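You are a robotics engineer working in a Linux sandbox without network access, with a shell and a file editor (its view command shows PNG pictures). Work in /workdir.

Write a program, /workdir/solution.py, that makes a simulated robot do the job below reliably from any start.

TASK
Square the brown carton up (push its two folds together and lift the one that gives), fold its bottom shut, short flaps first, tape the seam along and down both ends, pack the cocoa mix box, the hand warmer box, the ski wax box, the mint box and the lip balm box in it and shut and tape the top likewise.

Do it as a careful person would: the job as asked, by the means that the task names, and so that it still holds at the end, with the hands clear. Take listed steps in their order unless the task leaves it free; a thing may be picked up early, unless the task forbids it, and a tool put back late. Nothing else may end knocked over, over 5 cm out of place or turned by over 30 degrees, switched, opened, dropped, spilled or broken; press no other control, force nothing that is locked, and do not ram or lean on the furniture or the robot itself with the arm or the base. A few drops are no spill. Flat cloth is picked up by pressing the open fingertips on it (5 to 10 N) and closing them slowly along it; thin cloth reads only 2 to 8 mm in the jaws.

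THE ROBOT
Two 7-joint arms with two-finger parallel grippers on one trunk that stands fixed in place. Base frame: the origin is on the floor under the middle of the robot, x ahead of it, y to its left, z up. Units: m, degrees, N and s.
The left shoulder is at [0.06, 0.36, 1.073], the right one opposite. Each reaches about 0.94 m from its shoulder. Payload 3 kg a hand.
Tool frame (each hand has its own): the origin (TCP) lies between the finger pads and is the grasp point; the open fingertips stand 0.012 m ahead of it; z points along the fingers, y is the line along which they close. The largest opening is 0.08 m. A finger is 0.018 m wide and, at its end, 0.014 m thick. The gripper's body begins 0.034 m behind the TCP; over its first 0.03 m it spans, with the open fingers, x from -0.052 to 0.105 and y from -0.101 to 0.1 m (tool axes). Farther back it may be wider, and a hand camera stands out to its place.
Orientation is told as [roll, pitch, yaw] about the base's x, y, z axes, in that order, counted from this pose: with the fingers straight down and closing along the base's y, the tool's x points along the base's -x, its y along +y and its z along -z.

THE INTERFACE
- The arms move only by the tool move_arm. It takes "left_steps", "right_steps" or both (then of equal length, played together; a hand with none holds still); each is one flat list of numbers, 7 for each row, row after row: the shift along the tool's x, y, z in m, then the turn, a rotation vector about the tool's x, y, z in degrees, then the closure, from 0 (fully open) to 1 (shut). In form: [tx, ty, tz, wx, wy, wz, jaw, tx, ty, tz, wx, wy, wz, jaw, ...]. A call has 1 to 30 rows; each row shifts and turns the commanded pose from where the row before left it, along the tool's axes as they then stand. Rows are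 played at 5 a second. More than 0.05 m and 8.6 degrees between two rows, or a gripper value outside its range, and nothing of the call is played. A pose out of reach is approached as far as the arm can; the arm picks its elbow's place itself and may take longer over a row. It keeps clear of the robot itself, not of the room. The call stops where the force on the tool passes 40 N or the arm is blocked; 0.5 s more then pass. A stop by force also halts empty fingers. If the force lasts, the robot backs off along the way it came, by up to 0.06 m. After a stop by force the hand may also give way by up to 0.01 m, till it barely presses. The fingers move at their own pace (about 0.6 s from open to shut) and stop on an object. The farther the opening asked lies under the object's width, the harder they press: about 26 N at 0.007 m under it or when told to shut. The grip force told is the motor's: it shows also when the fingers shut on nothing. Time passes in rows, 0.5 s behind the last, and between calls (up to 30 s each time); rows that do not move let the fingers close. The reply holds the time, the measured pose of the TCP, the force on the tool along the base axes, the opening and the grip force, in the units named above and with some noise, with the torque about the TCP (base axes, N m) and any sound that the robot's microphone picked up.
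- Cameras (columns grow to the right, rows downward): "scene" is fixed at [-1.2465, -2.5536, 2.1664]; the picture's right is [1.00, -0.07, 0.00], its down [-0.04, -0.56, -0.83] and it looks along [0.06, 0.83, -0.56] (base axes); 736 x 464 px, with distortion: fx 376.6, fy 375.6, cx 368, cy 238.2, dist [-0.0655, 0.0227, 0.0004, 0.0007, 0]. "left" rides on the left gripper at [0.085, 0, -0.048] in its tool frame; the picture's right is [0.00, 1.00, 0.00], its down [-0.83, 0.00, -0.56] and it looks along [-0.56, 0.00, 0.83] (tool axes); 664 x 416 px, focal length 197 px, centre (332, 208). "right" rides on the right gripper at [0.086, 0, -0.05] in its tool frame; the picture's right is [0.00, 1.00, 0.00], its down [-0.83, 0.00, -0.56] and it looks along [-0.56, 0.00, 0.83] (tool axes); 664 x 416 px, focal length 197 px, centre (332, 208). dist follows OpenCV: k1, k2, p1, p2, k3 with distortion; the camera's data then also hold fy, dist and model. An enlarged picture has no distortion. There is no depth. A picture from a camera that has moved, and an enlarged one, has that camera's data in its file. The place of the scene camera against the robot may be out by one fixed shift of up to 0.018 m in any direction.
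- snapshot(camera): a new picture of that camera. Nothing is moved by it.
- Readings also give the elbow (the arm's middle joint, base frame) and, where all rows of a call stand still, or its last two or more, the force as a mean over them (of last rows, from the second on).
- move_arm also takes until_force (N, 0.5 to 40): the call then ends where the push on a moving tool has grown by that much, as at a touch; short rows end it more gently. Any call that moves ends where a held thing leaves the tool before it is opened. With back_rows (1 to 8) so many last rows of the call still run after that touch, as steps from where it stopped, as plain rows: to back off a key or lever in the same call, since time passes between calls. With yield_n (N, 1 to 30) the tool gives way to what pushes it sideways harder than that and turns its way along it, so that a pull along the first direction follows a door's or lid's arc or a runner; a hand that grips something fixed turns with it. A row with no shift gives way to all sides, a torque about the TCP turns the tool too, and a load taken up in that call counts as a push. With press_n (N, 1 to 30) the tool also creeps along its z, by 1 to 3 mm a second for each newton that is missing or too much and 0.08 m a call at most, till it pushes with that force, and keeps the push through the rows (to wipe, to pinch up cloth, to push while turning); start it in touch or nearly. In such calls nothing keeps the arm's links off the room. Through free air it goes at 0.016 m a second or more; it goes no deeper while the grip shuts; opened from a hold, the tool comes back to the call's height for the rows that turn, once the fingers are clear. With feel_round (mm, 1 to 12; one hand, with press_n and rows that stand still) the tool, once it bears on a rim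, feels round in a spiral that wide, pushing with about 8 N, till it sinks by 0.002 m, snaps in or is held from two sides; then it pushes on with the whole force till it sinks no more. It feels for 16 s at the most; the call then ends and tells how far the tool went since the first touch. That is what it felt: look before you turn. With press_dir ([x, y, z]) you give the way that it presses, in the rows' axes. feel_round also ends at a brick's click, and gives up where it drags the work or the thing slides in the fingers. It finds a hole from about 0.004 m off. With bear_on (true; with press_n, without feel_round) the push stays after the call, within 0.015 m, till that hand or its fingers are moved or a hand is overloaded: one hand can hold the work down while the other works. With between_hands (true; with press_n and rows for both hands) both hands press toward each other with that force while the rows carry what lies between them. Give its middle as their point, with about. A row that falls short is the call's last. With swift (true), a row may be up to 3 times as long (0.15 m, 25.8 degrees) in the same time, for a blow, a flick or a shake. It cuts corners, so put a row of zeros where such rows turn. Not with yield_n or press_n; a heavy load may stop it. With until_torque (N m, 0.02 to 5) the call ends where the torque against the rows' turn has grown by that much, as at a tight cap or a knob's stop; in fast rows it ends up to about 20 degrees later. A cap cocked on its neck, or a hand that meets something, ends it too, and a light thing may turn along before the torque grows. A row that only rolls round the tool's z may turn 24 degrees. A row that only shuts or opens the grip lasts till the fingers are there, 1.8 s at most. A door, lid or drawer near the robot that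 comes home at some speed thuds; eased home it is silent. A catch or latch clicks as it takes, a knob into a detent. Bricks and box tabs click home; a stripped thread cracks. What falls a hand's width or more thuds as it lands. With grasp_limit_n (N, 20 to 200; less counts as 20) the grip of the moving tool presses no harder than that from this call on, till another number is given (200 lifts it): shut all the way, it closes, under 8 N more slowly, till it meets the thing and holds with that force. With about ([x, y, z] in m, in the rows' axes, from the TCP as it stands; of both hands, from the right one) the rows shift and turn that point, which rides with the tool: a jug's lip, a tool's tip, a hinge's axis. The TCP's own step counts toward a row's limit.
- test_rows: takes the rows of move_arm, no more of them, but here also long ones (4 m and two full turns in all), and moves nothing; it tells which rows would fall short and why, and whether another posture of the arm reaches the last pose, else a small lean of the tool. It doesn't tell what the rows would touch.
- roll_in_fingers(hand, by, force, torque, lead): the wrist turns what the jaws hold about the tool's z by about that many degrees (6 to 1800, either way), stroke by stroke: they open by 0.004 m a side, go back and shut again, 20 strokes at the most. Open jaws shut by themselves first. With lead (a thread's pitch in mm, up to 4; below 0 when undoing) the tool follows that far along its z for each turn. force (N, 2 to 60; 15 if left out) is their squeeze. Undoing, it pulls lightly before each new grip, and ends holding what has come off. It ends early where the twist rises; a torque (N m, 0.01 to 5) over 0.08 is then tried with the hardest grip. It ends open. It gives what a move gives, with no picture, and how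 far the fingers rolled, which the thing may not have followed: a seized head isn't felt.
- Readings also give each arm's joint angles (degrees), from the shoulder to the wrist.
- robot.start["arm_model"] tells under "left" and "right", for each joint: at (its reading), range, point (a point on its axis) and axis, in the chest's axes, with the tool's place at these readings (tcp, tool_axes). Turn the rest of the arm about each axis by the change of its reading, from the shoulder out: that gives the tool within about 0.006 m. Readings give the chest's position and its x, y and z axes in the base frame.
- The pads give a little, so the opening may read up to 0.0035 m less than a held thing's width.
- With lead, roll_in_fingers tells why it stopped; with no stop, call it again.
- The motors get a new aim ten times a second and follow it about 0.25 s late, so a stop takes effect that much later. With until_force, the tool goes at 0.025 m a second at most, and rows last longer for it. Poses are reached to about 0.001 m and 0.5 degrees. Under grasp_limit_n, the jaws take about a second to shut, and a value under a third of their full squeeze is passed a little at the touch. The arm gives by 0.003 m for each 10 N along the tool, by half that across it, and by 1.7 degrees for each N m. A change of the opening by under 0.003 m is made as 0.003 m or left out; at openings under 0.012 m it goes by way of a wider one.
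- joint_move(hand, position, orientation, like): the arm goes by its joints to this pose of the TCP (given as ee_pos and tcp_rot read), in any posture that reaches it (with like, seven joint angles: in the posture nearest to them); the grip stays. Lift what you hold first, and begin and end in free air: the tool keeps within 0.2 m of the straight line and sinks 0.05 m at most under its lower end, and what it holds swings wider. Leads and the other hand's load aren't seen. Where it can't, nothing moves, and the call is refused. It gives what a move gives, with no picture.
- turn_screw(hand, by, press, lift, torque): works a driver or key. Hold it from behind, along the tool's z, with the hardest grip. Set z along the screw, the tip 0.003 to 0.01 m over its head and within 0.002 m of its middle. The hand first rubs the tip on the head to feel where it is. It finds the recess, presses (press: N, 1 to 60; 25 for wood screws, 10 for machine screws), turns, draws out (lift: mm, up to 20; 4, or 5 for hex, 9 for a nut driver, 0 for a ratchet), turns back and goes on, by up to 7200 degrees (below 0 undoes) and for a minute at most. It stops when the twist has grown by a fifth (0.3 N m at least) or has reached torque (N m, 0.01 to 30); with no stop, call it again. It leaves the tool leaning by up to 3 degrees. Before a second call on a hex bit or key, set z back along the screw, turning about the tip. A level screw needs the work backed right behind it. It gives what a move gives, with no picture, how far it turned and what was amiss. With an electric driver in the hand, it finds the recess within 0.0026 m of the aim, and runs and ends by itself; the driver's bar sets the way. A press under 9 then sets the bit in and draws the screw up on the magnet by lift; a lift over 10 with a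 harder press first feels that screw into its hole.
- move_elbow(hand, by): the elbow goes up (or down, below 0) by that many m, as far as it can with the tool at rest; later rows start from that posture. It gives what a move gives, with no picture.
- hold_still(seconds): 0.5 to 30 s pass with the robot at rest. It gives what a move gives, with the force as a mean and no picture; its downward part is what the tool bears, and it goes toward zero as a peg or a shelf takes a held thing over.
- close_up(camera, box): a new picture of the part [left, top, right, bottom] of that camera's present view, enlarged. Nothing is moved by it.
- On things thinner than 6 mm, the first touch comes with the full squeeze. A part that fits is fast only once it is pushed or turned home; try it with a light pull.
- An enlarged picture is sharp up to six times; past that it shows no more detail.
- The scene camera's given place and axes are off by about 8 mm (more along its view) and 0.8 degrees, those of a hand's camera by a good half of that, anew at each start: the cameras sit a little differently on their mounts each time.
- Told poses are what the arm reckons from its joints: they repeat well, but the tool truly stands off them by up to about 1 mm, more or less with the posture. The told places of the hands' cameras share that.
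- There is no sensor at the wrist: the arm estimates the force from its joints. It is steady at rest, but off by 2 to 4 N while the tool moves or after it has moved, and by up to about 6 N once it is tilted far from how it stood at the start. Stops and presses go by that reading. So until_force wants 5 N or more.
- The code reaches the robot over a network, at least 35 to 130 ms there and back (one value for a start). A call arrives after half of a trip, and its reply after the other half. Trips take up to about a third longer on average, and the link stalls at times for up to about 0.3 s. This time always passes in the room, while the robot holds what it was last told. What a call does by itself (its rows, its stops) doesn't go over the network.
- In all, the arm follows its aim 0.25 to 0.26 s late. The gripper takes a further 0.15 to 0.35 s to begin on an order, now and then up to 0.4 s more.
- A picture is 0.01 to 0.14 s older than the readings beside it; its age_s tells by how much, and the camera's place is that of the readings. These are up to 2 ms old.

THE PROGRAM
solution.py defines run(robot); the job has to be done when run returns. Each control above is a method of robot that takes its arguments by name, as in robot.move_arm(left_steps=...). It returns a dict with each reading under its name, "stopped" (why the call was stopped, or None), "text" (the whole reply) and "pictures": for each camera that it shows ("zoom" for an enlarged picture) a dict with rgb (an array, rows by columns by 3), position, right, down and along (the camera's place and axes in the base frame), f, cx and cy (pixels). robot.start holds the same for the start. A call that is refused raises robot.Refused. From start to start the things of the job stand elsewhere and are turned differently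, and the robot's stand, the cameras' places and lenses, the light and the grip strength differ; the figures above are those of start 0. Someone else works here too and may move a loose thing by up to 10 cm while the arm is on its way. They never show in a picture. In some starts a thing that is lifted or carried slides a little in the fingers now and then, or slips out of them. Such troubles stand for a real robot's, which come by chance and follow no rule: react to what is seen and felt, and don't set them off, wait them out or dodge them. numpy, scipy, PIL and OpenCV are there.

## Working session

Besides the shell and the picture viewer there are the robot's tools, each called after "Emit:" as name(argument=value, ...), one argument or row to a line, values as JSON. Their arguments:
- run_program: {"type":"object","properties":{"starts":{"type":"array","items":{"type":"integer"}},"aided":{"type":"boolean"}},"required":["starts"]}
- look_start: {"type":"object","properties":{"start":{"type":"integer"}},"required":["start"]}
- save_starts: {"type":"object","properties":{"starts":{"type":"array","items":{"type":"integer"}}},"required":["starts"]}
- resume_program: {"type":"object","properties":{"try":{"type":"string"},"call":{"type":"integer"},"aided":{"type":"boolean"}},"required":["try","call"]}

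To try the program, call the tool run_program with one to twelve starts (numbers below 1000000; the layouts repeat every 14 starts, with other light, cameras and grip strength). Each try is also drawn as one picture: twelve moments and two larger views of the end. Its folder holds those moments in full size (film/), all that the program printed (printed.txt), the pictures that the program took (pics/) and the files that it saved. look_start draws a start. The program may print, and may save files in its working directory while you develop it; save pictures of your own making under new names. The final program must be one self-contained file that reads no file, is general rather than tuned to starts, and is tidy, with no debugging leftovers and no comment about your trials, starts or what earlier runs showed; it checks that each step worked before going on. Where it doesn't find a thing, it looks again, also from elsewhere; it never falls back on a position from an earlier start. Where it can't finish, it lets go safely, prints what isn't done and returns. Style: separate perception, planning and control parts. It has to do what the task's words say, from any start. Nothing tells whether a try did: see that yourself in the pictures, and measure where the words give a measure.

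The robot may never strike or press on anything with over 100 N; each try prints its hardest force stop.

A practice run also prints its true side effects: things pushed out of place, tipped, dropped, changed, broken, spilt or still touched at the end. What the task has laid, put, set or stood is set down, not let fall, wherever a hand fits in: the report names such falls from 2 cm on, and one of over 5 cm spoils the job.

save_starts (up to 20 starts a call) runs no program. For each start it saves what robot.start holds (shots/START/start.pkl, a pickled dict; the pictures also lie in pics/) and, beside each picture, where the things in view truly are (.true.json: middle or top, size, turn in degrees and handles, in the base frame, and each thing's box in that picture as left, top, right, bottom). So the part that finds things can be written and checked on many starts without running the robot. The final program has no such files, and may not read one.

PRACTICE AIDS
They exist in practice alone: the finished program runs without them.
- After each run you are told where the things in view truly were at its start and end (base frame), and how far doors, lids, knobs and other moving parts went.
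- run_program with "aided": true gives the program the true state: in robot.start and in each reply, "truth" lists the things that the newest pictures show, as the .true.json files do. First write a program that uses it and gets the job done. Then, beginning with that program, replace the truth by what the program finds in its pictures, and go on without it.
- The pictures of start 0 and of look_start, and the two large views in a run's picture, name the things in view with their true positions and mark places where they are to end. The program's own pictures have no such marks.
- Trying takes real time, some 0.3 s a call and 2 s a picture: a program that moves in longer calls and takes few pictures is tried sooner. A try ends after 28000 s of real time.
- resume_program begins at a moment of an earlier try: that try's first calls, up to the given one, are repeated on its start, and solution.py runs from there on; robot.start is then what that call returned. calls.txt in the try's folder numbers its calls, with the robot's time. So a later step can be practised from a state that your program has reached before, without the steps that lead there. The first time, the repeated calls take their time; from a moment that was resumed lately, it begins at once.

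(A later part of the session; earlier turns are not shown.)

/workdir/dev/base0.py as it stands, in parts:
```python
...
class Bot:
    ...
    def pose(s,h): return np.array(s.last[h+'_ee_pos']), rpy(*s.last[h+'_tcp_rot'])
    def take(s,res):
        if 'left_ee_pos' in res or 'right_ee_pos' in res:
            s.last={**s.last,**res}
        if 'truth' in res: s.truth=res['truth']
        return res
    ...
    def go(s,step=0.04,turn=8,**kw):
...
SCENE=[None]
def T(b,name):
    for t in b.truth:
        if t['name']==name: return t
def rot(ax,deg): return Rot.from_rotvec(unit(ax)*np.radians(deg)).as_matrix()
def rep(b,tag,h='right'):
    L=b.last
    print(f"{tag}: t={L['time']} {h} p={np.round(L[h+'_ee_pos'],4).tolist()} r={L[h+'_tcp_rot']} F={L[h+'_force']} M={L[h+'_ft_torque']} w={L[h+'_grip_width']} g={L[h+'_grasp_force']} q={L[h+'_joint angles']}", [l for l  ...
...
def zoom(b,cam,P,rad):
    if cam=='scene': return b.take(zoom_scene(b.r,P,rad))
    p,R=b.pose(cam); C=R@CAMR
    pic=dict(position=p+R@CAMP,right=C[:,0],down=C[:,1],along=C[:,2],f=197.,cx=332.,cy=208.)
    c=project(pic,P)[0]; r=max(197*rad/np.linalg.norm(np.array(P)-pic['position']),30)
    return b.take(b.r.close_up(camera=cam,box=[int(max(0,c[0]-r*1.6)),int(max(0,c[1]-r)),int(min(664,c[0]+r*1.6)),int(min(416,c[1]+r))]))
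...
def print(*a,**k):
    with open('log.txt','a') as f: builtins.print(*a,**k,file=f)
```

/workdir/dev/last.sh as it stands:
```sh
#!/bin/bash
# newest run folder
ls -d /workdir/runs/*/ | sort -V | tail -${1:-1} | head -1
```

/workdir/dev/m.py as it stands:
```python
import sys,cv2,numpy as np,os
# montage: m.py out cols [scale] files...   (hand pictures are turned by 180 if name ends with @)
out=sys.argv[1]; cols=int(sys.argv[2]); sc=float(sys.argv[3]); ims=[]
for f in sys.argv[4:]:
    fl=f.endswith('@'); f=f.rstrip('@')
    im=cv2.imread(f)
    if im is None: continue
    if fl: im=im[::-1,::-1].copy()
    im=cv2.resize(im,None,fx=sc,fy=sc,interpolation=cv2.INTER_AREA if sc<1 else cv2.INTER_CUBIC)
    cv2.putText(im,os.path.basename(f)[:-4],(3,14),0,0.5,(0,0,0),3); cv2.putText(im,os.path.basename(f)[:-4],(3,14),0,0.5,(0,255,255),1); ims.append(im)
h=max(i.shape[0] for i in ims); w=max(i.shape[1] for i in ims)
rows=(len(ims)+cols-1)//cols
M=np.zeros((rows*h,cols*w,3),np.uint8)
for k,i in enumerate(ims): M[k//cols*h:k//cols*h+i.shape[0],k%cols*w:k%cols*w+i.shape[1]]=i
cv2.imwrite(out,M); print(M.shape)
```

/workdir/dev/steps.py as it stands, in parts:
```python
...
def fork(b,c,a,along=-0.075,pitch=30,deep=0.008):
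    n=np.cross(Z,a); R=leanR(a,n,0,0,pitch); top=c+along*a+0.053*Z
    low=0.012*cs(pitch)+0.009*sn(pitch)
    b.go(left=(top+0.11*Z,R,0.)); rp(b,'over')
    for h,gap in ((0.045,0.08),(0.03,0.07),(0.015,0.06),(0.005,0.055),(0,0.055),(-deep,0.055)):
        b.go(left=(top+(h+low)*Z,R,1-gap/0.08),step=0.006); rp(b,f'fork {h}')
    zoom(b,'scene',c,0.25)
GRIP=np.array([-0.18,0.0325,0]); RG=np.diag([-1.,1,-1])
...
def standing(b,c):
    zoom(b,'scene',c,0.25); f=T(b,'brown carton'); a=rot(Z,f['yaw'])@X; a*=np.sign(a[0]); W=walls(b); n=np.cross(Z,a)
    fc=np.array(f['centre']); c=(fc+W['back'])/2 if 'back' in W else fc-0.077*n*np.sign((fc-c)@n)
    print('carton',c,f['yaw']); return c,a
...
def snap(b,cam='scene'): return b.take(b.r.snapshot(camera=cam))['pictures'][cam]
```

```bash
cd /workdir; P=$(dev/last.sh); cut -c1-250 $P/log.txt; cat $P/printed.txt; tail -1 $P/calls.txt; python3 dev/m.py v/a.png 3 0.8 $(ls $P/pics/*.png | tail -6)
```

```text
Traceback (most recent call last):
  File "solution.py", line 329, in run
    take_gun(b)
    ~~~~~~~~^^^
  File "solution.py", line 312, in take_gun
    t=T(b,'red tape gun'); G=rot(Z,t['yaw']); r=np.array(t['centre'])+G@[0.1415,-0.0505,0]
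                                   ~^^^^^^^
TypeError: 'NoneType' object is not subscriptable
112 159.5 s snapshot
(371, 1767, 3)cut: /workdir/runs/027_start5//log.txt: No such file or directory
```

View /workdir/v/a.png

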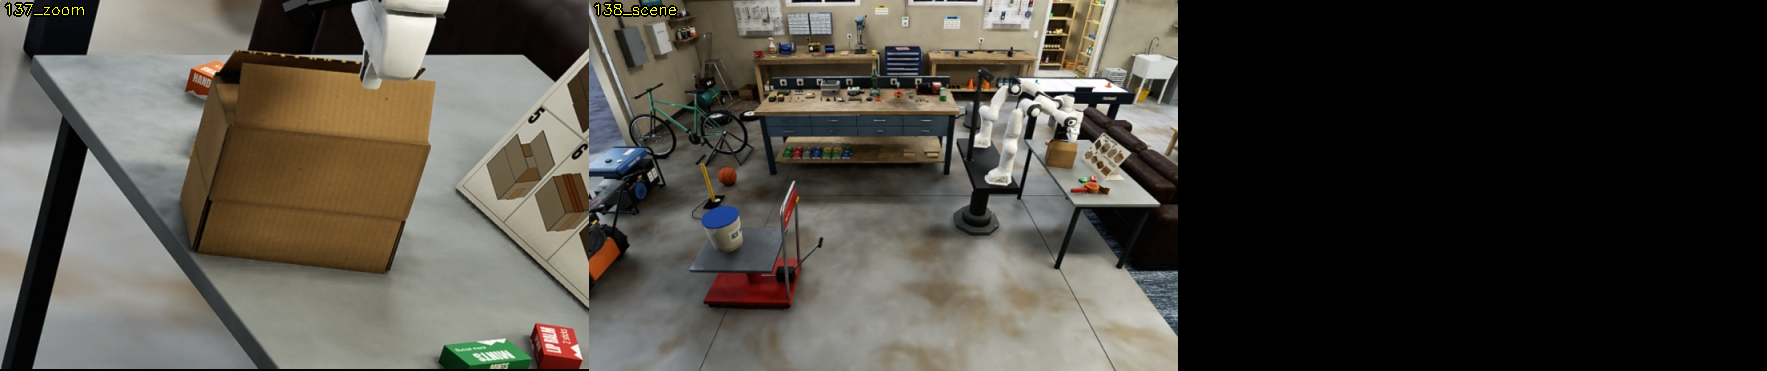

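```bash
cd /workdir; sed -i "s/^    t=T(b,'red tape gun'); G=rot(Z,t\['yaw'\])/    zoom(b,'scene',[0.75,-0.48,0.77],0.2); t=T(b,'red tape gun'); G=rot(Z,t['yaw'])/" dev/steps.py solution.py; grep -c "0.75,-0.48" solution.py
```

```text
1
```

Emit:
resume_program(
  try="026_start5",
  call=111,
  aided=true,
)

```text
start 5: the program crashed; ended at 160 s after 2 calls; force stops 0; side effects: none; picture: runs/028_start5/film.png
truly, at the start (base frame, m): brown carton middle [0.722, -0.046, 0.742], turned -89.0 degrees; cocoa mix box middle [0.803, 0.141, 0.758], turned 126.0 degrees; brown carton inside top [0.678, -0.047, 0.818], turned -89.0 degrees; hand warmer box middle [0.748, 0.326, 0.758], turned 120.0 degrees; ski wax box middle [0.673, 0.176, 0.754], turned -122.0 degrees; mint box middle [0.762, -0.386, 0.752], turned -169.0 degrees; lip balm box middle [0.857, -0.359, 0.751], turned 71.0 degrees; brown carton back bottom flap middle [0.637, -0.198, 0.751], turned to 0.0 degrees (shut 90.0, open 0.0); brown carton back wall middle [0.725, -0.196, 0.751], turned to 178.0 degrees (shut 90.0, open 0.0); brown carton back top flap middle [0.814, -0.194, 0.751], turned to 0.0 degrees (shut 90.0, open 0.0); brown carton front bottom flap middle [0.634, -0.048, 0.742], turned to 0.0 degrees (shut 90.0, open 0.0); brown carton left bottom flap middle [0.637, -0.013, 0.748], turned to 0.0 degrees (shut 90.0, open 0.0); brown carton left wall middle [0.722, -0.011, 0.748], turned to 2.0 degrees (shut 90.0, open 0.0); brown carton left top flap middle [0.807, -0.01, 0.748], turned to 0.0 degrees (shut 90.0, open 0.0); brown carton front top flap middle [0.811, -0.045, 0.742], turned to 0.0 degrees (shut 90.0, open 0.0); red tape gun middle [0.712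, -0.542, 0.769], turned 4.0 degrees
truly, at the end (base frame, m): brown carton middle [0.683, 0.011, 0.866], turned 166.0 degrees; cocoa mix box middle [0.803, 0.141, 0.758], turned 126.0 degrees; brown carton inside top [0.665, -0.063, 0.911], turned 166.0 degrees; hand warmer box middle [0.748, 0.326, 0.758], turned 120.0 degrees; ski wax box middle [0.673, 0.176, 0.754], turned -122.0 degrees; mint box middle [0.762, -0.386, 0.752], turned -169.0 degrees; lip balm box middle [0.857, -0.359, 0.751], turned 71.0 degrees; brown carton back bottom flap middle [0.649, -0.117, 0.949], turned to 34.3 degrees (shut 90.0, open 0.0); brown carton front bottom flap middle [0.677, -0.015, 0.944], turned to 44.9 degrees (shut 90.0, open 0.0); brown carton back wall middle [0.644, -0.137, 0.866], turned to 90.8 degrees (shut 90.0, open 0.0); brown carton right bottom flap middle [0.592, -0.045, 0.916], turned to 86.2 degrees (shut 90.0, open 0.0); brown carton left bottom flap middle [0.735, -0.081, 0.915], turned to 87.1 degrees (shut 90.0, open 0.0); brown carton right wall middle [0.555, -0.036, 0.866], turned to 89.2 degrees (shut 90.0, open 0.0); brown carton back top flap middle [0.644, -0.136, 0.778], turned to 2.0 degrees (shut 90.0, open 0.0); brown carton front top flap middle [0.683, 0.01, 0.778], turned to 1.0 degrees (shut 90.0, open 0.0); brown carton right top flap middle [0.555, -0.035, 0.782], turned to 0.1 degrees (shut 90.0, open 0.0)
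truly, parts that move: brown carton back bottom flap turns from 90 (shut) to 0 (open) degrees: 0 at the start, 0 to 34.3 on the way, 34.3 at the end; brown carton back wall turns from 90 (shut) to 0 (open) degrees: 178 at the start, 90.8 to 178 on the way, 90.8 at the end; brown carton back top flap turns from 90 (shut) to 0 (open) degrees: 0 at the start, 0 to 2 on the way, 2 at the end; brown carton front bottom flap turns from 90 (shut) to 0 (open) degrees: 0 at the start, 0 to 44.9 on the way, 44.9 at the end; brown carton left bottom flap turns from 90 (shut) to 0 (open) degrees: 0 at the start, 0 to 87.1 on the way, 87.1 at the end; brown carton left wall turns from 90 (shut) to 0 (open) degrees: 2 at the start, 2 to 89.2 on the way, 89.2 at the end; brown carton left top flap turns from 90 (shut) to 0 (open) degrees: 0 at the start, 0 to 0 on the way, 0 at the end; brown carton front top flap turns from 90 (shut) to 0 (open) degrees: 0 at the start, 0 to 1 on the way, 1 at the end
Traceback (most recent call last):
  File "solution.py", line 329, in run
    take_gun(b)
    ~~~~~~~~^^^
  File "solution.py", line 312, in take_gun
    zoom(b,'scene',[0.75,-0.48,0.77],0.2); t=T(b,'red tape gun'); G=rot(Z,t['yaw']); r=np.array(t['centre'])+G@[0.1415,-0.0505,0]
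                                                                          ~^^^^^^^
TypeError: 'NoneType' object is not subscriptable
```

```bash
cd /workdir; P=$(dev/last.sh); cut -c1-250 $P/log.txt; cat $P/printed.txt; tail -1 $P/calls.txt; python3 dev/m.py v/a.png 3 0.8 $(ls $P/pics/*.png | tail -6)
```

```text
Traceback (most recent call last):
  File "solution.py", line 329, in run
    take_gun(b)
    ~~~~~~~~^^^
  File "solution.py", line 312, in take_gun
    zoom(b,'scene',[0.75,-0.48,0.77],0.2); t=T(b,'red tape gun'); G=rot(Z,t['yaw']); r=np.array(t['centre'])+G@[0.1415,-0.0505,0]
                                                                          ~^^^^^^^
TypeError: 'NoneType' object is not subscriptable
113 159.5 s close_up
(371, 1767, 3)cut: /workdir/runs/028_start5//log.txt: No such file or directory
```

View /workdir/v/a.png

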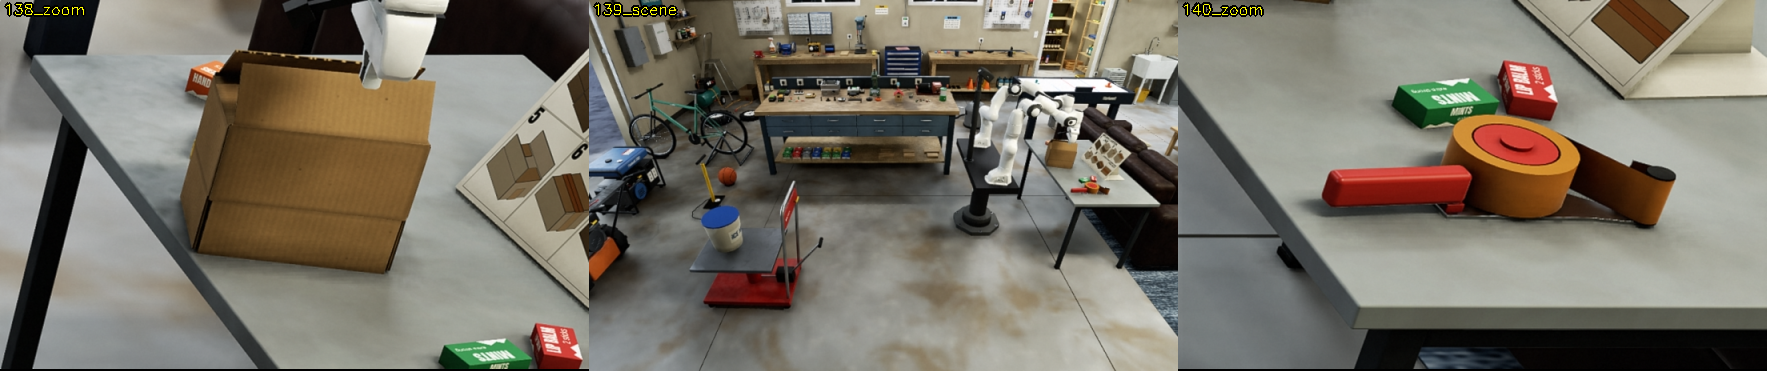

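```bash
cd /workdir; sed -i "s/^    zoom(b,'scene',\[0.75,-0.48,0.77\],0.2); t=T(b,'red tape gun'); G=/    t=T(b,'red tape gun') or dict(centre=[0.712,-0.542,0.769],yaw=4.); G=/" dev/steps.py solution.py; grep -c "0.712,-0.542" solution.py
```

```text
1
```

Emit:
resume_program(
  try="026_start5",
  call=111,
  aided=true,
)

```text
start 5: the program ran to its end; ended at 205 s after 37 calls; force stops 0; side effects: parcel back bottom is still touched; parcel front bottom is still touched; parcel gun is still touched; picture: runs/029_start5/film.png
truly, at the start (base frame, m): brown carton middle [0.722, -0.046, 0.742], turned -89.0 degrees; cocoa mix box middle [0.803, 0.141, 0.758], turned 126.0 degrees; brown carton inside top [0.678, -0.047, 0.818], turned -89.0 degrees; hand warmer box middle [0.748, 0.326, 0.758], turned 120.0 degrees; ski wax box middle [0.673, 0.176, 0.754], turned -122.0 degrees; mint box middle [0.762, -0.386, 0.752], turned -169.0 degrees; lip balm box middle [0.857, -0.359, 0.751], turned 71.0 degrees; brown carton back bottom flap middle [0.637, -0.198, 0.751], turned to 0.0 degrees (shut 90.0, open 0.0); brown carton back wall middle [0.725, -0.196, 0.751], turned to 178.0 degrees (shut 90.0, open 0.0); brown carton back top flap middle [0.814, -0.194, 0.751], turned to 0.0 degrees (shut 90.0, open 0.0); brown carton front bottom flap middle [0.634, -0.048, 0.742], turned to 0.0 degrees (shut 90.0, open 0.0); brown carton left bottom flap middle [0.637, -0.013, 0.748], turned to 0.0 degrees (shut 90.0, open 0.0); brown carton left wall middle [0.722, -0.011, 0.748], turned to 2.0 degrees (shut 90.0, open 0.0); brown carton left top flap middle [0.807, -0.01, 0.748], turned to 0.0 degrees (shut 90.0, open 0.0); brown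 carton front top flap middle [0.811, -0.045, 0.742], turned to 0.0 degrees (shut 90.0, open 0.0); red tape gun middle [0.712, -0.542, 0.769], turned 4.0 degrees
truly, at the end (base frame, m): brown carton middle [0.683, 0.013, 0.866], turned 165.0 degrees; brown carton inside top [0.664, -0.061, 0.911], turned 165.0 degrees; hand warmer box middle [0.748, 0.326, 0.758], turned 120.0 degrees; ski wax box middle [0.673, 0.176, 0.754], turned -122.0 degrees; mint box middle [0.762, -0.386, 0.752], turned -169.0 degrees; lip balm box middle [0.857, -0.359, 0.751], turned 71.0 degrees; brown carton right bottom flap middle [0.593, -0.042, 0.913], turned to 90.0 degrees (shut 90.0, open 0.0); red tape gun middle [0.729, -0.064, 1.078], turned 31.0 degrees; brown carton right wall middle [0.556, -0.033, 0.866], turned to 89.8 degrees (shut 90.0, open 0.0); brown carton back bottom flap middle [0.654, -0.098, 0.917], turned to 90.3 degrees (shut 90.0, open 0.0); brown carton front bottom flap middle [0.674, -0.024, 0.917], turned to 90.3 degrees (shut 90.0, open 0.0); brown carton back wall middle [0.644, -0.135, 0.866], turned to 90.2 degrees (shut 90.0, open 0.0); brown carton left bottom flap middle [0.735, -0.079, 0.913], turned to 90.0 degrees (shut 90.0, open 0.0); brown carton right top flap middle [0.556, -0.033, 0.782], turned to 0.1 degrees (shut 90.0, open 0.0); brown carton back top flap middle [0.644, -0.135, 0.778], turned to 0.8 degrees (shut 90.0, open 0.0); brown carton left wall middle [0.772, -0.089, 0.866], turned to 89.8 degrees (shut 90.0, open 0.0)
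truly, parts that move: brown carton back bottom flap turns from 90 (shut) to 0 (open) degrees: 0 at the start, 0 to 90.3 on the way, 90.3 at the end; brown carton back wall turns from 90 (shut) to 0 (open) degrees: 178 at the start, 90.2 to 178 on the way, 90.2 at the end; brown carton back top flap turns from 90 (shut) to 0 (open) degrees: 0 at the start, 0 to 2 on the way, 0.8 at the end; brown carton front bottom flap turns from 90 (shut) to 0 (open) degrees: 0 at the start, 0 to 90.3 on the way, 90.3 at the end; brown carton left bottom flap turns from 90 (shut) to 0 (open) degrees: 0 at the start, 0 to 90 on the way, 90 at the end; brown carton left wall turns from 90 (shut) to 0 (open) degrees: 2 at the start, 2 to 89.8 on the way, 89.8 at the end; brown carton left top flap turns from 90 (shut) to 0 (open) degrees: 0 at the start, 0 to 0 on the way, 0 at the end; brown carton front top flap turns from 90 (shut) to 0 (open) degrees: 0 at the start, 0 to 1 on the way, 1 at the end
```

```bash
cd /workdir; P=$(dev/last.sh); cut -c1-250 $P/log.txt; cat $P/printed.txt; tail -1 $P/calls.txt; python3 dev/m.py v/a.png 3 0.8 $(ls $P/pics/*.png | tail -6)
```

```text
gun: t=166.3 right p=[0.6747, -0.5629, 0.7702] r=[-0.1, 0.1, 4.2] F=[1.6, 0.0, -0.4] M=[0.07, 0.25, 0.01] w=0.022 g=26.5 q=[-29.4, 43.7, 11.5, 102.6, -14.1, 35.1, -13.5] []
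lifted: t=169.4 right p=[0.675, -0.5624, 1.0204] r=[-0.4, 0.6, 4.1] F=[-0.4, -0.8, -4.3] M=[0.16, 0.16, -0.03] w=0.022 g=26.7 q=[-31.4, 20.4, 15.1, 99.2, -6.6, 61.6, -18.1] []
carton [ 0.6635 -0.063   0.866 ] 166.0
over | l[590,-44,1029] F[-2,0,0] r[675,-562,1020] F[0,1,-5] bB34 fB45 l wall89 lB87 rB86 ([0.683, 0.011, 0.866], 166.0, 90) 
fork 0.045 | l[590,-44,979] F[-3,-1,3] r[675,-562,1020] F[0,1,-5] bB40 fB45 l wall90 lB87 rB86 ([0.683, 0.012, 0.866], 166.0, 90) 
fork 0.03 | l[590,-45,965] F[-2,0,5] r[675,-562,1020] F[0,1,-5] bB52 fB55 l wall90 lB87 rB87 ([0.684, 0.012, 0.866], 165.0, 90) 
fork 0.015 | l[590,-45,952] F[-3,-2,8] r[675,-562,1020] F[0,1,-5] bB67 fB70 lB88 rB88 ([0.684, 0.014, 0.866], 165.0, 90) 
fork 0.005 | l[590,-45,942] F[-2,-1,10] r[675,-562,1020] F[0,1,-5] bB79 fB81 lB89 rB89 ([0.684, 0.014, 0.866], 165.0, 90) 
fork 0 | l[590,-45,938] F[-2,-1,10] r[675,-562,1020] F[0,1,-5] bB84 fB85 lB89 rB89 ([0.684, 0.013, 0.866], 165.0, 90) 
fork -0.008 | l[590,-45,933] F[-3,-1,17] r[675,-562,1020] F[0,1,-5] bB90 fB90 lB90 rB90 ([0.684, 0.013, 0.866], 165.0, 90) 
carton [ 0.664 -0.061  0.866] 165.0
over roller[812, -99, 967] d[0.2, 2.7, -1.8] M[0.01, 0.2, 0.14] | l[590,-45,933] F[-3,-1,17] r[874,-114,1139] F[2,-1,-5] bB90 fB90 lB90 rB90 ([0.684, 0.013, 0.866], 165.0, 90) 
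0.035 -0.05 100 roller[808, -100, 867] d[0.4, 0.1, -2.0] M[-0.02, 0.28, -0.08] | l[590,-45,933] F[-3,-2,17] r[869,-116,1039] F[0,-1,-4] bB90 fB90 lB90 rB90 ([0.684, 0.013, 0.866], 165.0, 90) 
0.018 -0.05 100 roller[791, -95, 867] d[-0.1, 0.7, -1.9] M[0.19, 0.25, 0.12] | l[590,-45,933] F[-3,-1,17] r[852,-111,1039] F[3,-2,-6] bB90 fB90 lB90 rB90 ([0.684, 0.013, 0.866], 165.0, 90) 
0.012 -0.05 100 roller[785, -95, 867] d[0.1, -0.3, -1.4] M[0.18, 0.23, 0.26] | l[590,-45,933] F[-3,-1,17] r[846,-110,1039] F[3,-2,-5] bB90 fB90 lB90 rB90 ([0.684, 0.013, 0.866], 165.0, 90) 
0.006 -0.05 100 roller[784, -94, 866] d[1.5, -0.3, -1.4] M[0.04, -0.45, -0.05] | l[590,-45,933] F[-3,-1,17] r[842,-109,1039] F[6,-3,-6] bB90 fB90 l wall90 lB90 rB90 ([0.684, 0.013, 0.866], 165.0, 90) 
0.0 -0.05 100 roller[779, -92, 866] d[1.1, -0.3, -1.2] M[-0.11, -0.55, -0.1] | l[589,-45,933] F[-4,-1,17] r[836,-107,1039] F[6,-1,-5] bB90 fB90 l wall90 lB90 rB90 ([0.684, 0.013, 0.866], 165.0, 90) 
0 -0.035 100 roller[779, -93, 881] d[1.1, -0.7, -1.1] M[-0.08, -0.6, -0.09] | l[589,-45,933] F[-4,-1,17] r[836,-107,1054] F[6,-3,-6] bB90 fB90 lB90 rB90 ([0.683, 0.013, 0.866], 165.0, 90) 
0 -0.02 100 roller[779, -93, 897] d[1.2, -0.3, -0.9] M[-0.3, -0.39, -0.01] | l[589,-45,933] F[-4,-1,17] r[836,-107,1070] F[6,-3,-5] bB90 fB90 lB90 rB90 ([0.683, 0.013, 0.866], 165.0, 90) 
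0 -0.005 100 roller[778, -92, 911] d[0.9, -0.3, -1.4] M[-0.28, -0.56, -0.22] | l[589,-45,933] F[-4,-1,17] r[836,-107,1084] F[5,-4,-6] bB90 fB90 lB90 rB90 ([0.683, 0.013, 0.866], 165.0, 90) 
-0.002 0.003 97 roller[774, -89, 922] d[0.5, 0.9, 0.5] M[0.23, -0.21, -0.19] | l[589,-45,933] F[-4,-1,16] r[824,-103,1097] F[5,-2,-2] bB90 fB90 lB90 rB90 ([0.683, 0.013, 0.866], 165.0, 90) 
-0.008 0.006 92 roller[770, -89, 925] d[0.7, -0.1, 0.2] M[0.19, -0.43, -0.04] | l[589,-45,933] F[-4,-1,17] r[804,-98,1104] F[6,-3,-3] bB90 fB90 lB90 rB90 ([0.683, 0.013, 0.866], 165.0, 90) 
-0.02 0.006 88 roller[761, -86, 926] d[1.8, -0.3, 1.8] M[0.09, -0.66, -0.07] | l[589,-45,933] F[-4,-1,16] r[781,-92,1108] F[8,-4,1] bB90 fB90 lB90 rB90 ([0.683, 0.013, 0.866], 165.0, 90) 
-0.04 0.006 84 roller[737, -77, 929] d[-0.7, 1.3, 3.7] M[0.34, -0.25, 0.04] | l[589,-45,933] F[-3,-1,16] r[747,-82,1111] F[3,-3,5] bB90 fB90 lB90 rB90 ([0.683, 0.013, 0.866], 165.0, 90) 
-0.06 0.006 80 roller[717, -73, 927] d[-0.0, 1.5, 2.0] M[0.3, -0.17, -0.06] | l[589,-45,933] F[-4,-1,16] r[716,-74,1110] F[2,-1,2] bB90 fB90 lB90 rB90 ([0.683, 0.013, 0.866], 165.0, 90) 
-0.08 0.006 80 roller[698, -68, 927] d[-0.2, 0.9, 2.2] M[0.43, -0.14, -0.16] | l[589,-45,933] F[-4,-1,16] r[697,-69,1110] F[2,0,2] bB90 fB90 lB90 rB90 ([0.683, 0.013, 0.866], 165.0, 90) 
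148 205.3 s snapshot
(738, 1767, 3)
```

View /workdir/v/a.png

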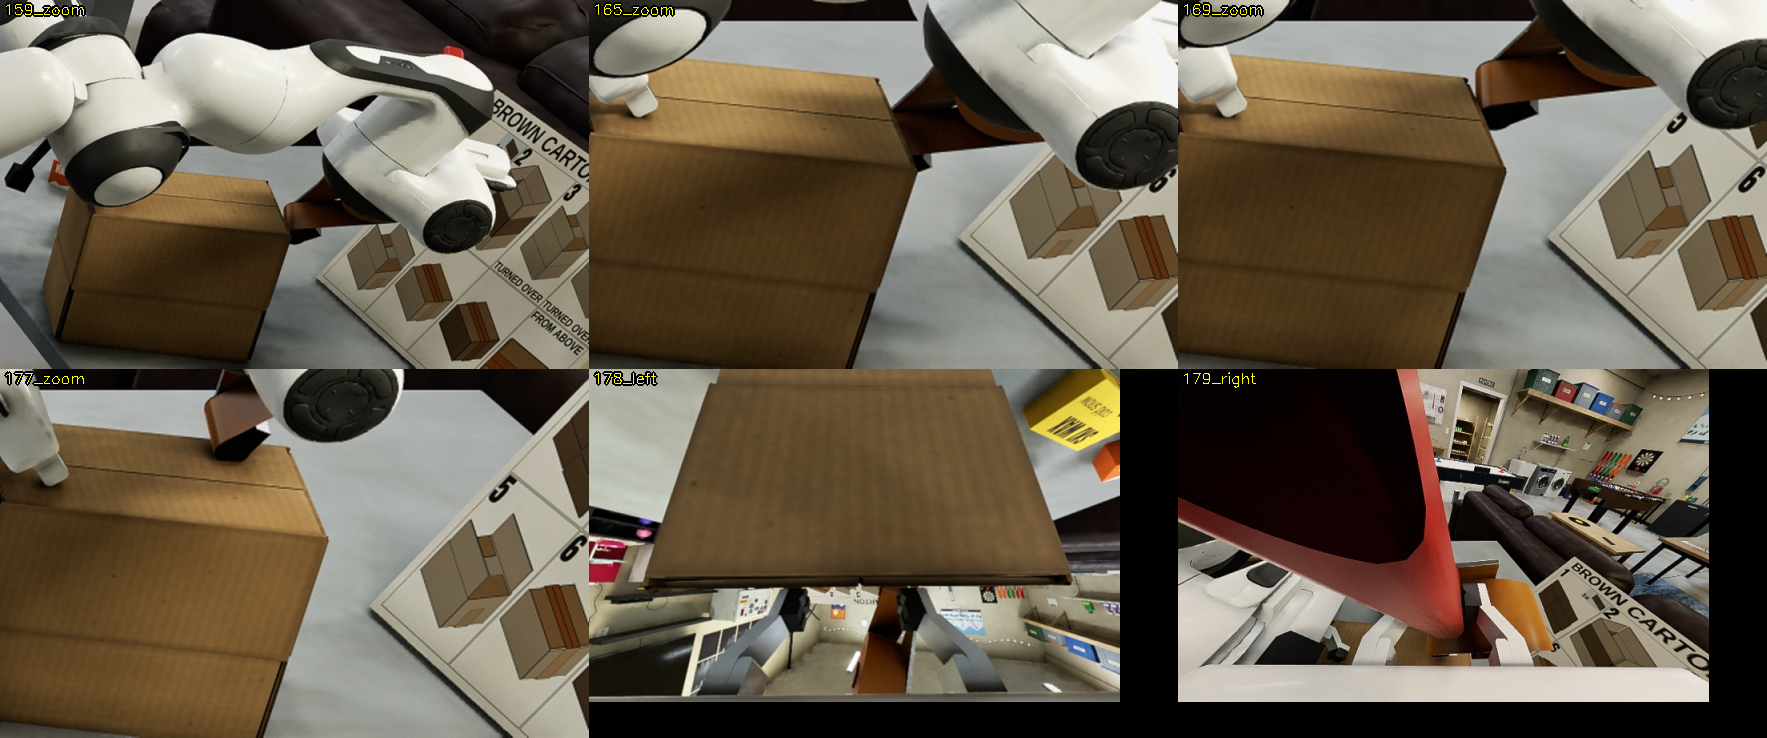

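```bash
cd /workdir; cat dev/base0.py dev/steps.py - > solution.py <<'E'
def run(robot):
    b=Bot(robot); SCENE[0]=robot.start['pictures']['scene']
    t=T(b,'red tape gun'); G=rot(Z,t['yaw']); r=np.array(t['centre'])+G@[0.1415,-0.0505,0]; R=G@RG
    def st(tag):
        snap(b,'right'); g=T(b,'red tape gun'); L=b.last; print(tag,L['right_ee_pos'],L['right_tcp_rot'],L['right_force'],L['right_ft_torque'],L['right_grip_width'],L['right_grasp_force'],g and (g['centre'],g['yaw'],g['tilt'],g['handles']),L['stopped'])
    for al,deep in ((-0.18,0),(-0.205,1)):
        p=r+G@[al,0.0325,0]
        b.go(right=(p+0.15*Z,R,0.3)); b.go(right=(p+0.02*Z,)); st('above')
        if deep: b.go(right=(p-0.02*Z,),step=0.002,until_force=8); st('touch'); p=b.pose('right')[0]
        else: b.go(right=(p,),step=0.01)
        b.go(right=(None,None,1.)); st('shut'); zoom(b,'scene',p,0.15)
        b.go(right=(p+0.08*Z,),step=0.01); st('lifted'); zoom(b,'scene',p+0.05*Z,0.15)
        b.take(robot.hold_still(seconds=10)); st('later')
        b.go(right=(p+0.002*Z,),step=0.01); st('down'); b.go(right=(None,None,0.3)); b.go(right=(p+0.1*Z,))
E
```

```text
(no output)
```

Emit:
run_program(
  starts=[5],
  aided=true,
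)

```text
start 5: the program ran to its end; ended at 51 s after 33 calls; force stops 0; side effects: none; picture: runs/030_start5/film.png
truly, at the start (base frame, m): brown carton middle [0.722, -0.046, 0.742], turned -89.0 degrees; cocoa mix box middle [0.803, 0.141, 0.758], turned 126.0 degrees; brown carton inside top [0.678, -0.047, 0.818], turned -89.0 degrees; hand warmer box middle [0.748, 0.326, 0.758], turned 120.0 degrees; ski wax box middle [0.673, 0.176, 0.754], turned -122.0 degrees; mint box middle [0.762, -0.386, 0.752], turned -169.0 degrees; lip balm box middle [0.857, -0.359, 0.751], turned 71.0 degrees; brown carton back bottom flap middle [0.637, -0.198, 0.751], turned to 0.0 degrees (shut 90.0, open 0.0); brown carton back wall middle [0.725, -0.196, 0.751], turned to 178.0 degrees (shut 90.0, open 0.0); brown carton back top flap middle [0.814, -0.194, 0.751], turned to 0.0 degrees (shut 90.0, open 0.0); brown carton front bottom flap middle [0.634, -0.048, 0.742], turned to 0.0 degrees (shut 90.0, open 0.0); brown carton left bottom flap middle [0.637, -0.013, 0.748], turned to 0.0 degrees (shut 90.0, open 0.0); brown carton left wall middle [0.722, -0.011, 0.748], turned to 2.0 degrees (shut 90.0, open 0.0); brown carton left top flap middle [0.807, -0.01, 0.748], turned to 0.0 degrees (shut 90.0, open 0.0); brown carton front top flap middle [0.811, -0.045, 0.742], turned to 0.0 degrees (shut 90.0, open 0.0); red tape gun middle [0.712, -0.542, 0.769], turned 4.0 degrees
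truly, at the end (base frame, m): brown carton middle [0.722, -0.046, 0.742], turned -89.0 degrees; cocoa mix box middle [0.803, 0.141, 0.758], turned 126.0 degrees; brown carton inside top [0.678, -0.047, 0.818], turned -89.0 degrees; hand warmer box middle [0.748, 0.326, 0.758], turned 120.0 degrees; ski wax box middle [0.673, 0.176, 0.754], turned -122.0 degrees; mint box middle [0.762, -0.386, 0.752], turned -169.0 degrees; lip balm box middle [0.857, -0.359, 0.751], turned 71.0 degrees; red tape gun middle [0.712, -0.543, 0.769], turned 4.0 degrees; brown carton right bottom flap middle [0.641, -0.233, 0.744], turned to -0.0 degrees (shut 90.0, open 0.0); brown carton left bottom flap middle [0.637, -0.013, 0.748], turned to 0.0 degrees (shut 90.0, open 0.0); brown carton right wall middle [0.726, -0.232, 0.744], turned to 2.0 degrees (shut 90.0, open 0.0); brown carton left wall middle [0.722, -0.011, 0.748], turned to 2.0 degrees (shut 90.0, open 0.0); brown carton back bottom flap middle [0.637, -0.198, 0.751], turned to 0.0 degrees (shut 90.0, open 0.0); brown carton front bottom flap middle [0.634, -0.048, 0.742], turned to 0.0 degrees (shut 90.0, open 0.0); brown carton right top flap middle [0.811, -0.23, 0.744], turned to -0.0 degrees (shut 90.0, open 0.0); brown carton back wall middle [0.725, -0.196, 0.751], turned to 178.0 degrees (shut 90.0, open 0.0)
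truly, parts that move: brown carton back bottom flap turns from 90 (shut) to 0 (open) degrees: 0 at the start, 0 to 0 on the way, 0 at the end; brown carton back wall turns from 90 (shut) to 0 (open) degrees: 178 at the start, 178 to 178 on the way, 178 at the end; brown carton back top flap turns from 90 (shut) to 0 (open) degrees: 0 at the start, 0 to 0 on the way, 0 at the end; brown carton front bottom flap turns from 90 (shut) to 0 (open) degrees: 0 at the start, 0 to 0 on the way, 0 at the end; brown carton left bottom flap turns from 90 (shut) to 0 (open) degrees: 0 at the start, 0 to 0 on the way, 0 at the end; brown carton left wall turns from 90 (shut) to 0 (open) degrees: 2 at the start, 2 to 2 on the way, 2 at the end; brown carton left top flap turns from 90 (shut) to 0 (open) degrees: 0 at the start, 0 to 0 on the way, 0 at the end; brown carton front top flap turns from 90 (shut) to 0 (open) degrees: 0 at the start, 0 to 0 on the way, 0 at the end
```

```bash
cd /workdir; P=$(dev/last.sh); cut -c1-250 $P/log.txt; cat $P/printed.txt; python3 dev/m.py v/a.png 3 0.8 $(ls $P/pics/*zoom.png) $(ls $P/pics/*right.png | sed -n '4p;10p')
```

```text
above [0.675, -0.562, 0.79] [0.0, -0.1, 4.1] [-1.4, 0.0, -0.9] [-0.03, -0.11, -0.04] 0.0559 0.1 ([0.712, -0.542, 0.769], 4.0, 0, [[0.62, -0.566, 0.769]]) None
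shut [0.675, -0.562, 0.7694] [0.0, -0.1, 4.1] [-0.5, -1.1, -1.0] [0.07, -0.21, 0.1] 0.022 27.1 ([0.712, -0.543, 0.769], 4.0, 0, [[0.62, -0.566, 0.769]]) None
lifted [0.6746, -0.5617, 0.849] [-0.1, 0.4, 4.1] [1.1, 0.4, -6.0] [-0.2, 0.33, 0.02] 0.022 26.9 ([0.712, -0.542, 0.848], 4.0, 1, [[0.619, -0.566, 0.849]]) None
later [0.6748, -0.5617, 0.8489] [-0.1, 0.4, 4.1] [1.1, 0.0, -5.7] [-0.14, 0.33, 0.01] 0.022 26.5 ([0.712, -0.542, 0.848], 4.0, 1, [[0.62, -0.566, 0.849]]) None
down [0.6746, -0.5616, 0.7703] [-0.2, -0.1, 4.0] [-0.7, -0.5, -4.7] [0.16, 0.27, 0.03] 0.022 27.2 ([0.711, -0.542, 0.77], 4.0, 0, [[0.619, -0.566, 0.77]]) None
above [0.6499, -0.5639, 0.7896] [-0.2, -0.1, 4.0] [0.2, -0.5, -0.3] [-0.03, -0.14, 0.01] 0.0559 0.1 ([0.712, -0.544, 0.769], 4.0, 0, [[0.62, -0.568, 0.769]]) None
touch [0.6504, -0.5641, 0.7529] [-0.2, -0.1, 4.1] [-1.7, -1.0, 0.5] [0.21, -0.23, 0.0] 0.0559 0.2 ([0.712, -0.544, 0.769], 4.0, 0, [[0.62, -0.568, 0.769]]) stopped in row 21 (right hand): the force on the tool changed by as much as was asked; the com
shut [0.6502, -0.564, 0.753] [0.0, 0.1, 4.2] [0.2, -0.3, -0.1] [-0.1, -0.17, 0.19] 0.022 27.4 ([0.712, -0.543, 0.769], 4.0, 0, [[0.619, -0.567, 0.769]]) None
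lifted [0.6499, -0.5635, 0.832] [-0.1, 0.2, 4.1] [0.9, -0.1, -4.6] [-0.21, 0.3, -0.09] 0.022 26.7 ([0.712, -0.542, 0.841], 4.0, 6, [[0.621, -0.566, 0.85]]) None
later [0.65, -0.5636, 0.8321] [-0.1, 0.2, 4.1] [0.9, -0.2, -4.5] [-0.2, 0.28, -0.1] 0.022 26.8 ([0.712, -0.542, 0.841], 4.0, 6, [[0.621, -0.566, 0.85]]) None
down [0.65, -0.5642, 0.7556] [-0.2, -0.9, 4.1] [-0.7, -1.0, -1.1] [-0.12, -0.36, 0.06] 0.022 26.8 ([0.712, -0.543, 0.77], 4.0, 1, [[0.62, -0.567, 0.771]]) None
(738, 1767, 3)
```

View /workdir/v/a.png

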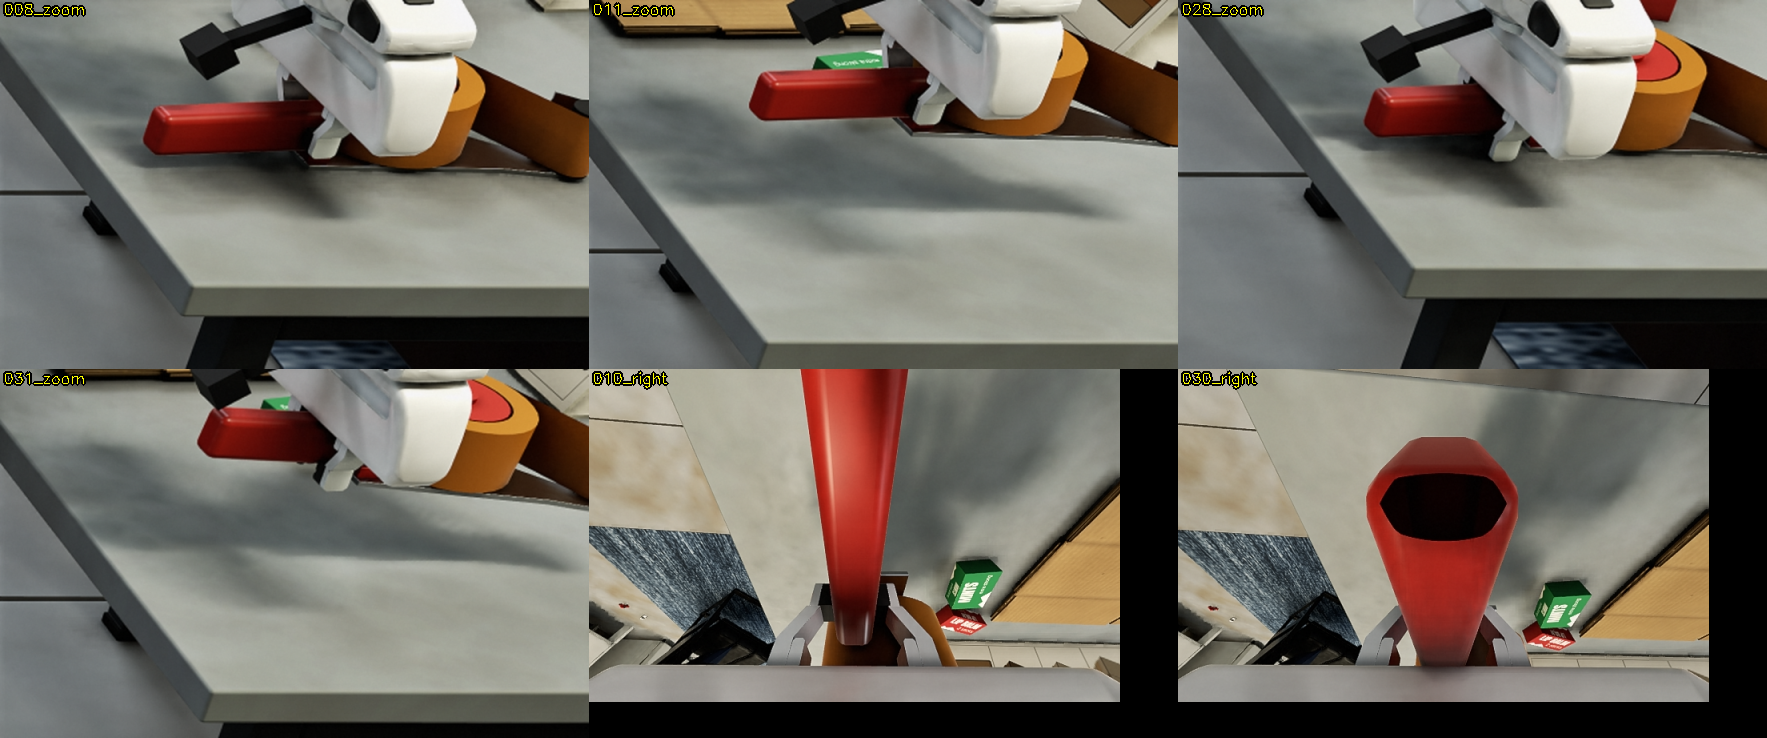

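```bash
cd /workdir; cat >> dev/steps.py <<'E'
HOLD=[GRIP,RG]
def gunpose(roller,d,phi):
    G=np.column_stack([d,np.cross(Z,d),Z])@rot(Y,phi)@rot(X,90)
    return roller+G@HOLD[0],G@HOLD[1]
def take_gun(b,pitch=4,al=-0.178):
    t=T(b,'red tape gun') or dict(centre=[0.712,-0.542,0.769],yaw=4.); G=rot(Z,t['yaw']); r=np.array(t['centre'])+G@[0.1415,-0.0505,0]
    p=r+G@[al,0.0325,0]; R=G@rot(Y,-pitch)@RG
    b.go(right=(p+0.25*Z,R,0.4)); b.go(right=(p+0.05*Z,)); b.go(right=(p+0.003*Z,),step=0.012)
    b.go(right=(p-0.02*Z,),step=0.001,until_force=10); rep(b,'touch')
    b.go(right=(None,None,1.)); p,R=b.pose('right'); HOLD[:]=[G.T@(p-r),G.T@R]; print('HOLD',HOLD[0].tolist(),HOLD[1].tolist())
    b.go(right=(p+0.25*Z,),step=0.02); gunrep(b,'lifted',1)
    return p,R
def gunrep(b,tag,look=0):
    if look: snap(b,'right')
    p,R=b.pose('right'); G=R@HOLD[1].T; r=p-G@HOLD[0]; t=T(b,'red tape gun'); L=b.last; e=''
    if t and look: e=f" ERR{np.round(G.T@(np.array(t['handles'][0])-r)*1000-[-235,33,0]).tolist()}{np.round(G.T@(np.array(t['centre'])-r)*1000-[-141.5,50.5,0]).tolist()}"
    k=T(b,'brown carton')
    print(f"{tag} roller{np.round(r*1000).astype(int).tolist()} F{L['right_force']} M{L['right_ft_torque']} w{L['right_grip_width']} LF{L['left_force']}{e}",k and (k['centre'],k['yaw'],k['tilt']),{t['name'][13:]:round(t['now']) for t in b.truth if 'now' in t and ('front' in t['name'] or 'back' in t['name']) and 'flap' in t['name'] and abs(t['now'])>3 and abs(t['now']-90)>1},L['stopped'] or '')
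    x=[l for l in L['text'].split('\n') if not l.startswith(('left','right','chest','time')) and l.strip()]
    if x and not look: print('   TEXT',x)
E
cat dev/base0.py dev/steps.py - > solution.py <<'E'
def run(robot):
    b=Bot(robot); SCENE[0]=snap(b); c=np.array([0.66,-0.06,0.866])
    take_gun(b)
    c,a=standing(b,c); fork(b,c,a,pitch=40); c,a=standing(b,c)
    far=c+0.1135*a+0.053*Z
    def to(s,h,phi,step=0.005,look=0): b.go(right=gunpose(far+s*a+h*Z,a,phi),step=step,turn=6); gunrep(b,f'{s} {h} {phi}',look)
    p,R=gunpose(far+0.04*a+0.05*Z,a,100)
    b.go(right=[(p+[-0.1,-0.25,0],R),(p,R)],step=0.03,turn=5); gunrep(b,'over',1)
    to(0.035,-0.05,100,0.015); zoom(b,'scene',far+0.08*Z,0.25)
    for s in (0.018,0.012,0.006,0.0): to(s,-0.05,100,0.003)
    zoom(b,'scene',far,0.15)
    for h in (-0.035,-0.02,-0.005): to(0,h,100,look=1)
    zoom(b,'scene',far,0.15)
    to(-0.002,0.003,97); to(-0.008,0.004,92,look=1)
    for s,phi in ((-0.02,88),(-0.04,84),(-0.06,80),(-0.08,80)): to(s,0.003,phi,look=1)
    zoom(b,'scene',far,0.15)
E
```

```text
(no output)
```

Emit:
resume_program(
  try="026_start5",
  call=111,
  aided=true,
)

```text
start 5: the program ran to its end; ended at 215 s after 47 calls; force stops 0; side effects: parcel back bottom is still touched; parcel front bottom is still touched; parcel gun is still touched; picture: runs/031_start5/film.png
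truly, at the start (base frame, m): brown carton middle [0.722, -0.046, 0.742], turned -89.0 degrees; cocoa mix box middle [0.803, 0.141, 0.758], turned 126.0 degrees; brown carton inside top [0.678, -0.047, 0.818], turned -89.0 degrees; hand warmer box middle [0.748, 0.326, 0.758], turned 120.0 degrees; ski wax box middle [0.673, 0.176, 0.754], turned -122.0 degrees; mint box middle [0.762, -0.386, 0.752], turned -169.0 degrees; lip balm box middle [0.857, -0.359, 0.751], turned 71.0 degrees; brown carton back bottom flap middle [0.637, -0.198, 0.751], turned to 0.0 degrees (shut 90.0, open 0.0); brown carton back wall middle [0.725, -0.196, 0.751], turned to 178.0 degrees (shut 90.0, open 0.0); brown carton back top flap middle [0.814, -0.194, 0.751], turned to 0.0 degrees (shut 90.0, open 0.0); brown carton front bottom flap middle [0.634, -0.048, 0.742], turned to 0.0 degrees (shut 90.0, open 0.0); brown carton left bottom flap middle [0.637, -0.013, 0.748], turned to 0.0 degrees (shut 90.0, open 0.0); brown carton left wall middle [0.722, -0.011, 0.748], turned to 2.0 degrees (shut 90.0, open 0.0); brown carton left top flap middle [0.807, -0.01, 0.748], turned to 0.0 degrees (shut 90.0, open 0.0); brown carton front top flap middle [0.811, -0.045, 0.742], turned to 0.0 degrees (shut 90.0, open 0.0); red tape gun middle [0.712, -0.542, 0.769], turned 4.0 degrees
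truly, at the end (base frame, m): brown carton middle [0.683, 0.012, 0.866], turned 165.0 degrees; cocoa mix box middle [0.803, 0.141, 0.758], turned 126.0 degrees; brown carton inside top [0.664, -0.062, 0.911], turned 165.0 degrees; hand warmer box middle [0.748, 0.326, 0.758], turned 120.0 degrees; ski wax box middle [0.673, 0.176, 0.754], turned -122.0 degrees; mint box middle [0.762, -0.386, 0.752], turned -169.0 degrees; lip balm box middle [0.857, -0.359, 0.751], turned 71.0 degrees; brown carton right bottom flap middle [0.592, -0.044, 0.913], turned to 90.0 degrees (shut 90.0, open 0.0); red tape gun middle [0.736, -0.075, 1.078], turned -3.0 degrees; brown carton right wall middle [0.555, -0.034, 0.866], turned to 89.8 degrees (shut 90.0, open 0.0); brown carton back bottom flap middle [0.653, -0.1, 0.917], turned to 90.3 degrees (shut 90.0, open 0.0); brown carton front bottom flap middle [0.673, -0.025, 0.917], turned to 90.3 degrees (shut 90.0, open 0.0); brown carton back wall middle [0.644, -0.137, 0.866], turned to 90.2 degrees (shut 90.0, open 0.0); brown carton left bottom flap middle [0.735, -0.081, 0.913], turned to 90.0 degrees (shut 90.0, open 0.0); brown carton right top flap middle [0.555, -0.034, 0.782], turned to 0.1 degrees (shut 90.0, open 0.0); brown carton back top flap middle [0.644, -0.135, 0.778], turned to 1.6 degrees (shut 90.0, open 0.0)
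truly, parts that move: brown carton back bottom flap turns from 90 (shut) to 0 (open) degrees: 0 at the start, 0 to 90.3 on the way, 90.3 at the end; brown carton back wall turns from 90 (shut) to 0 (open) degrees: 178 at the start, 90.2 to 178 on the way, 90.2 at the end; brown carton back top flap turns from 90 (shut) to 0 (open) degrees: 0 at the start, 0 to 2 on the way, 1.6 at the end; brown carton front bottom flap turns from 90 (shut) to 0 (open) degrees: 0 at the start, 0 to 90.3 on the way, 90.3 at the end; brown carton left bottom flap turns from 90 (shut) to 0 (open) degrees: 0 at the start, 0 to 90 on the way, 90 at the end; brown carton left wall turns from 90 (shut) to 0 (open) degrees: 2 at the start, 2 to 89.8 on the way, 89.8 at the end; brown carton left top flap turns from 90 (shut) to 0 (open) degrees: 0 at the start, 0 to 0 on the way, 0 at the end; brown carton front top flap turns from 90 (shut) to 0 (open) degrees: 0 at the start, 0 to 1 on the way, 1 at the end
```

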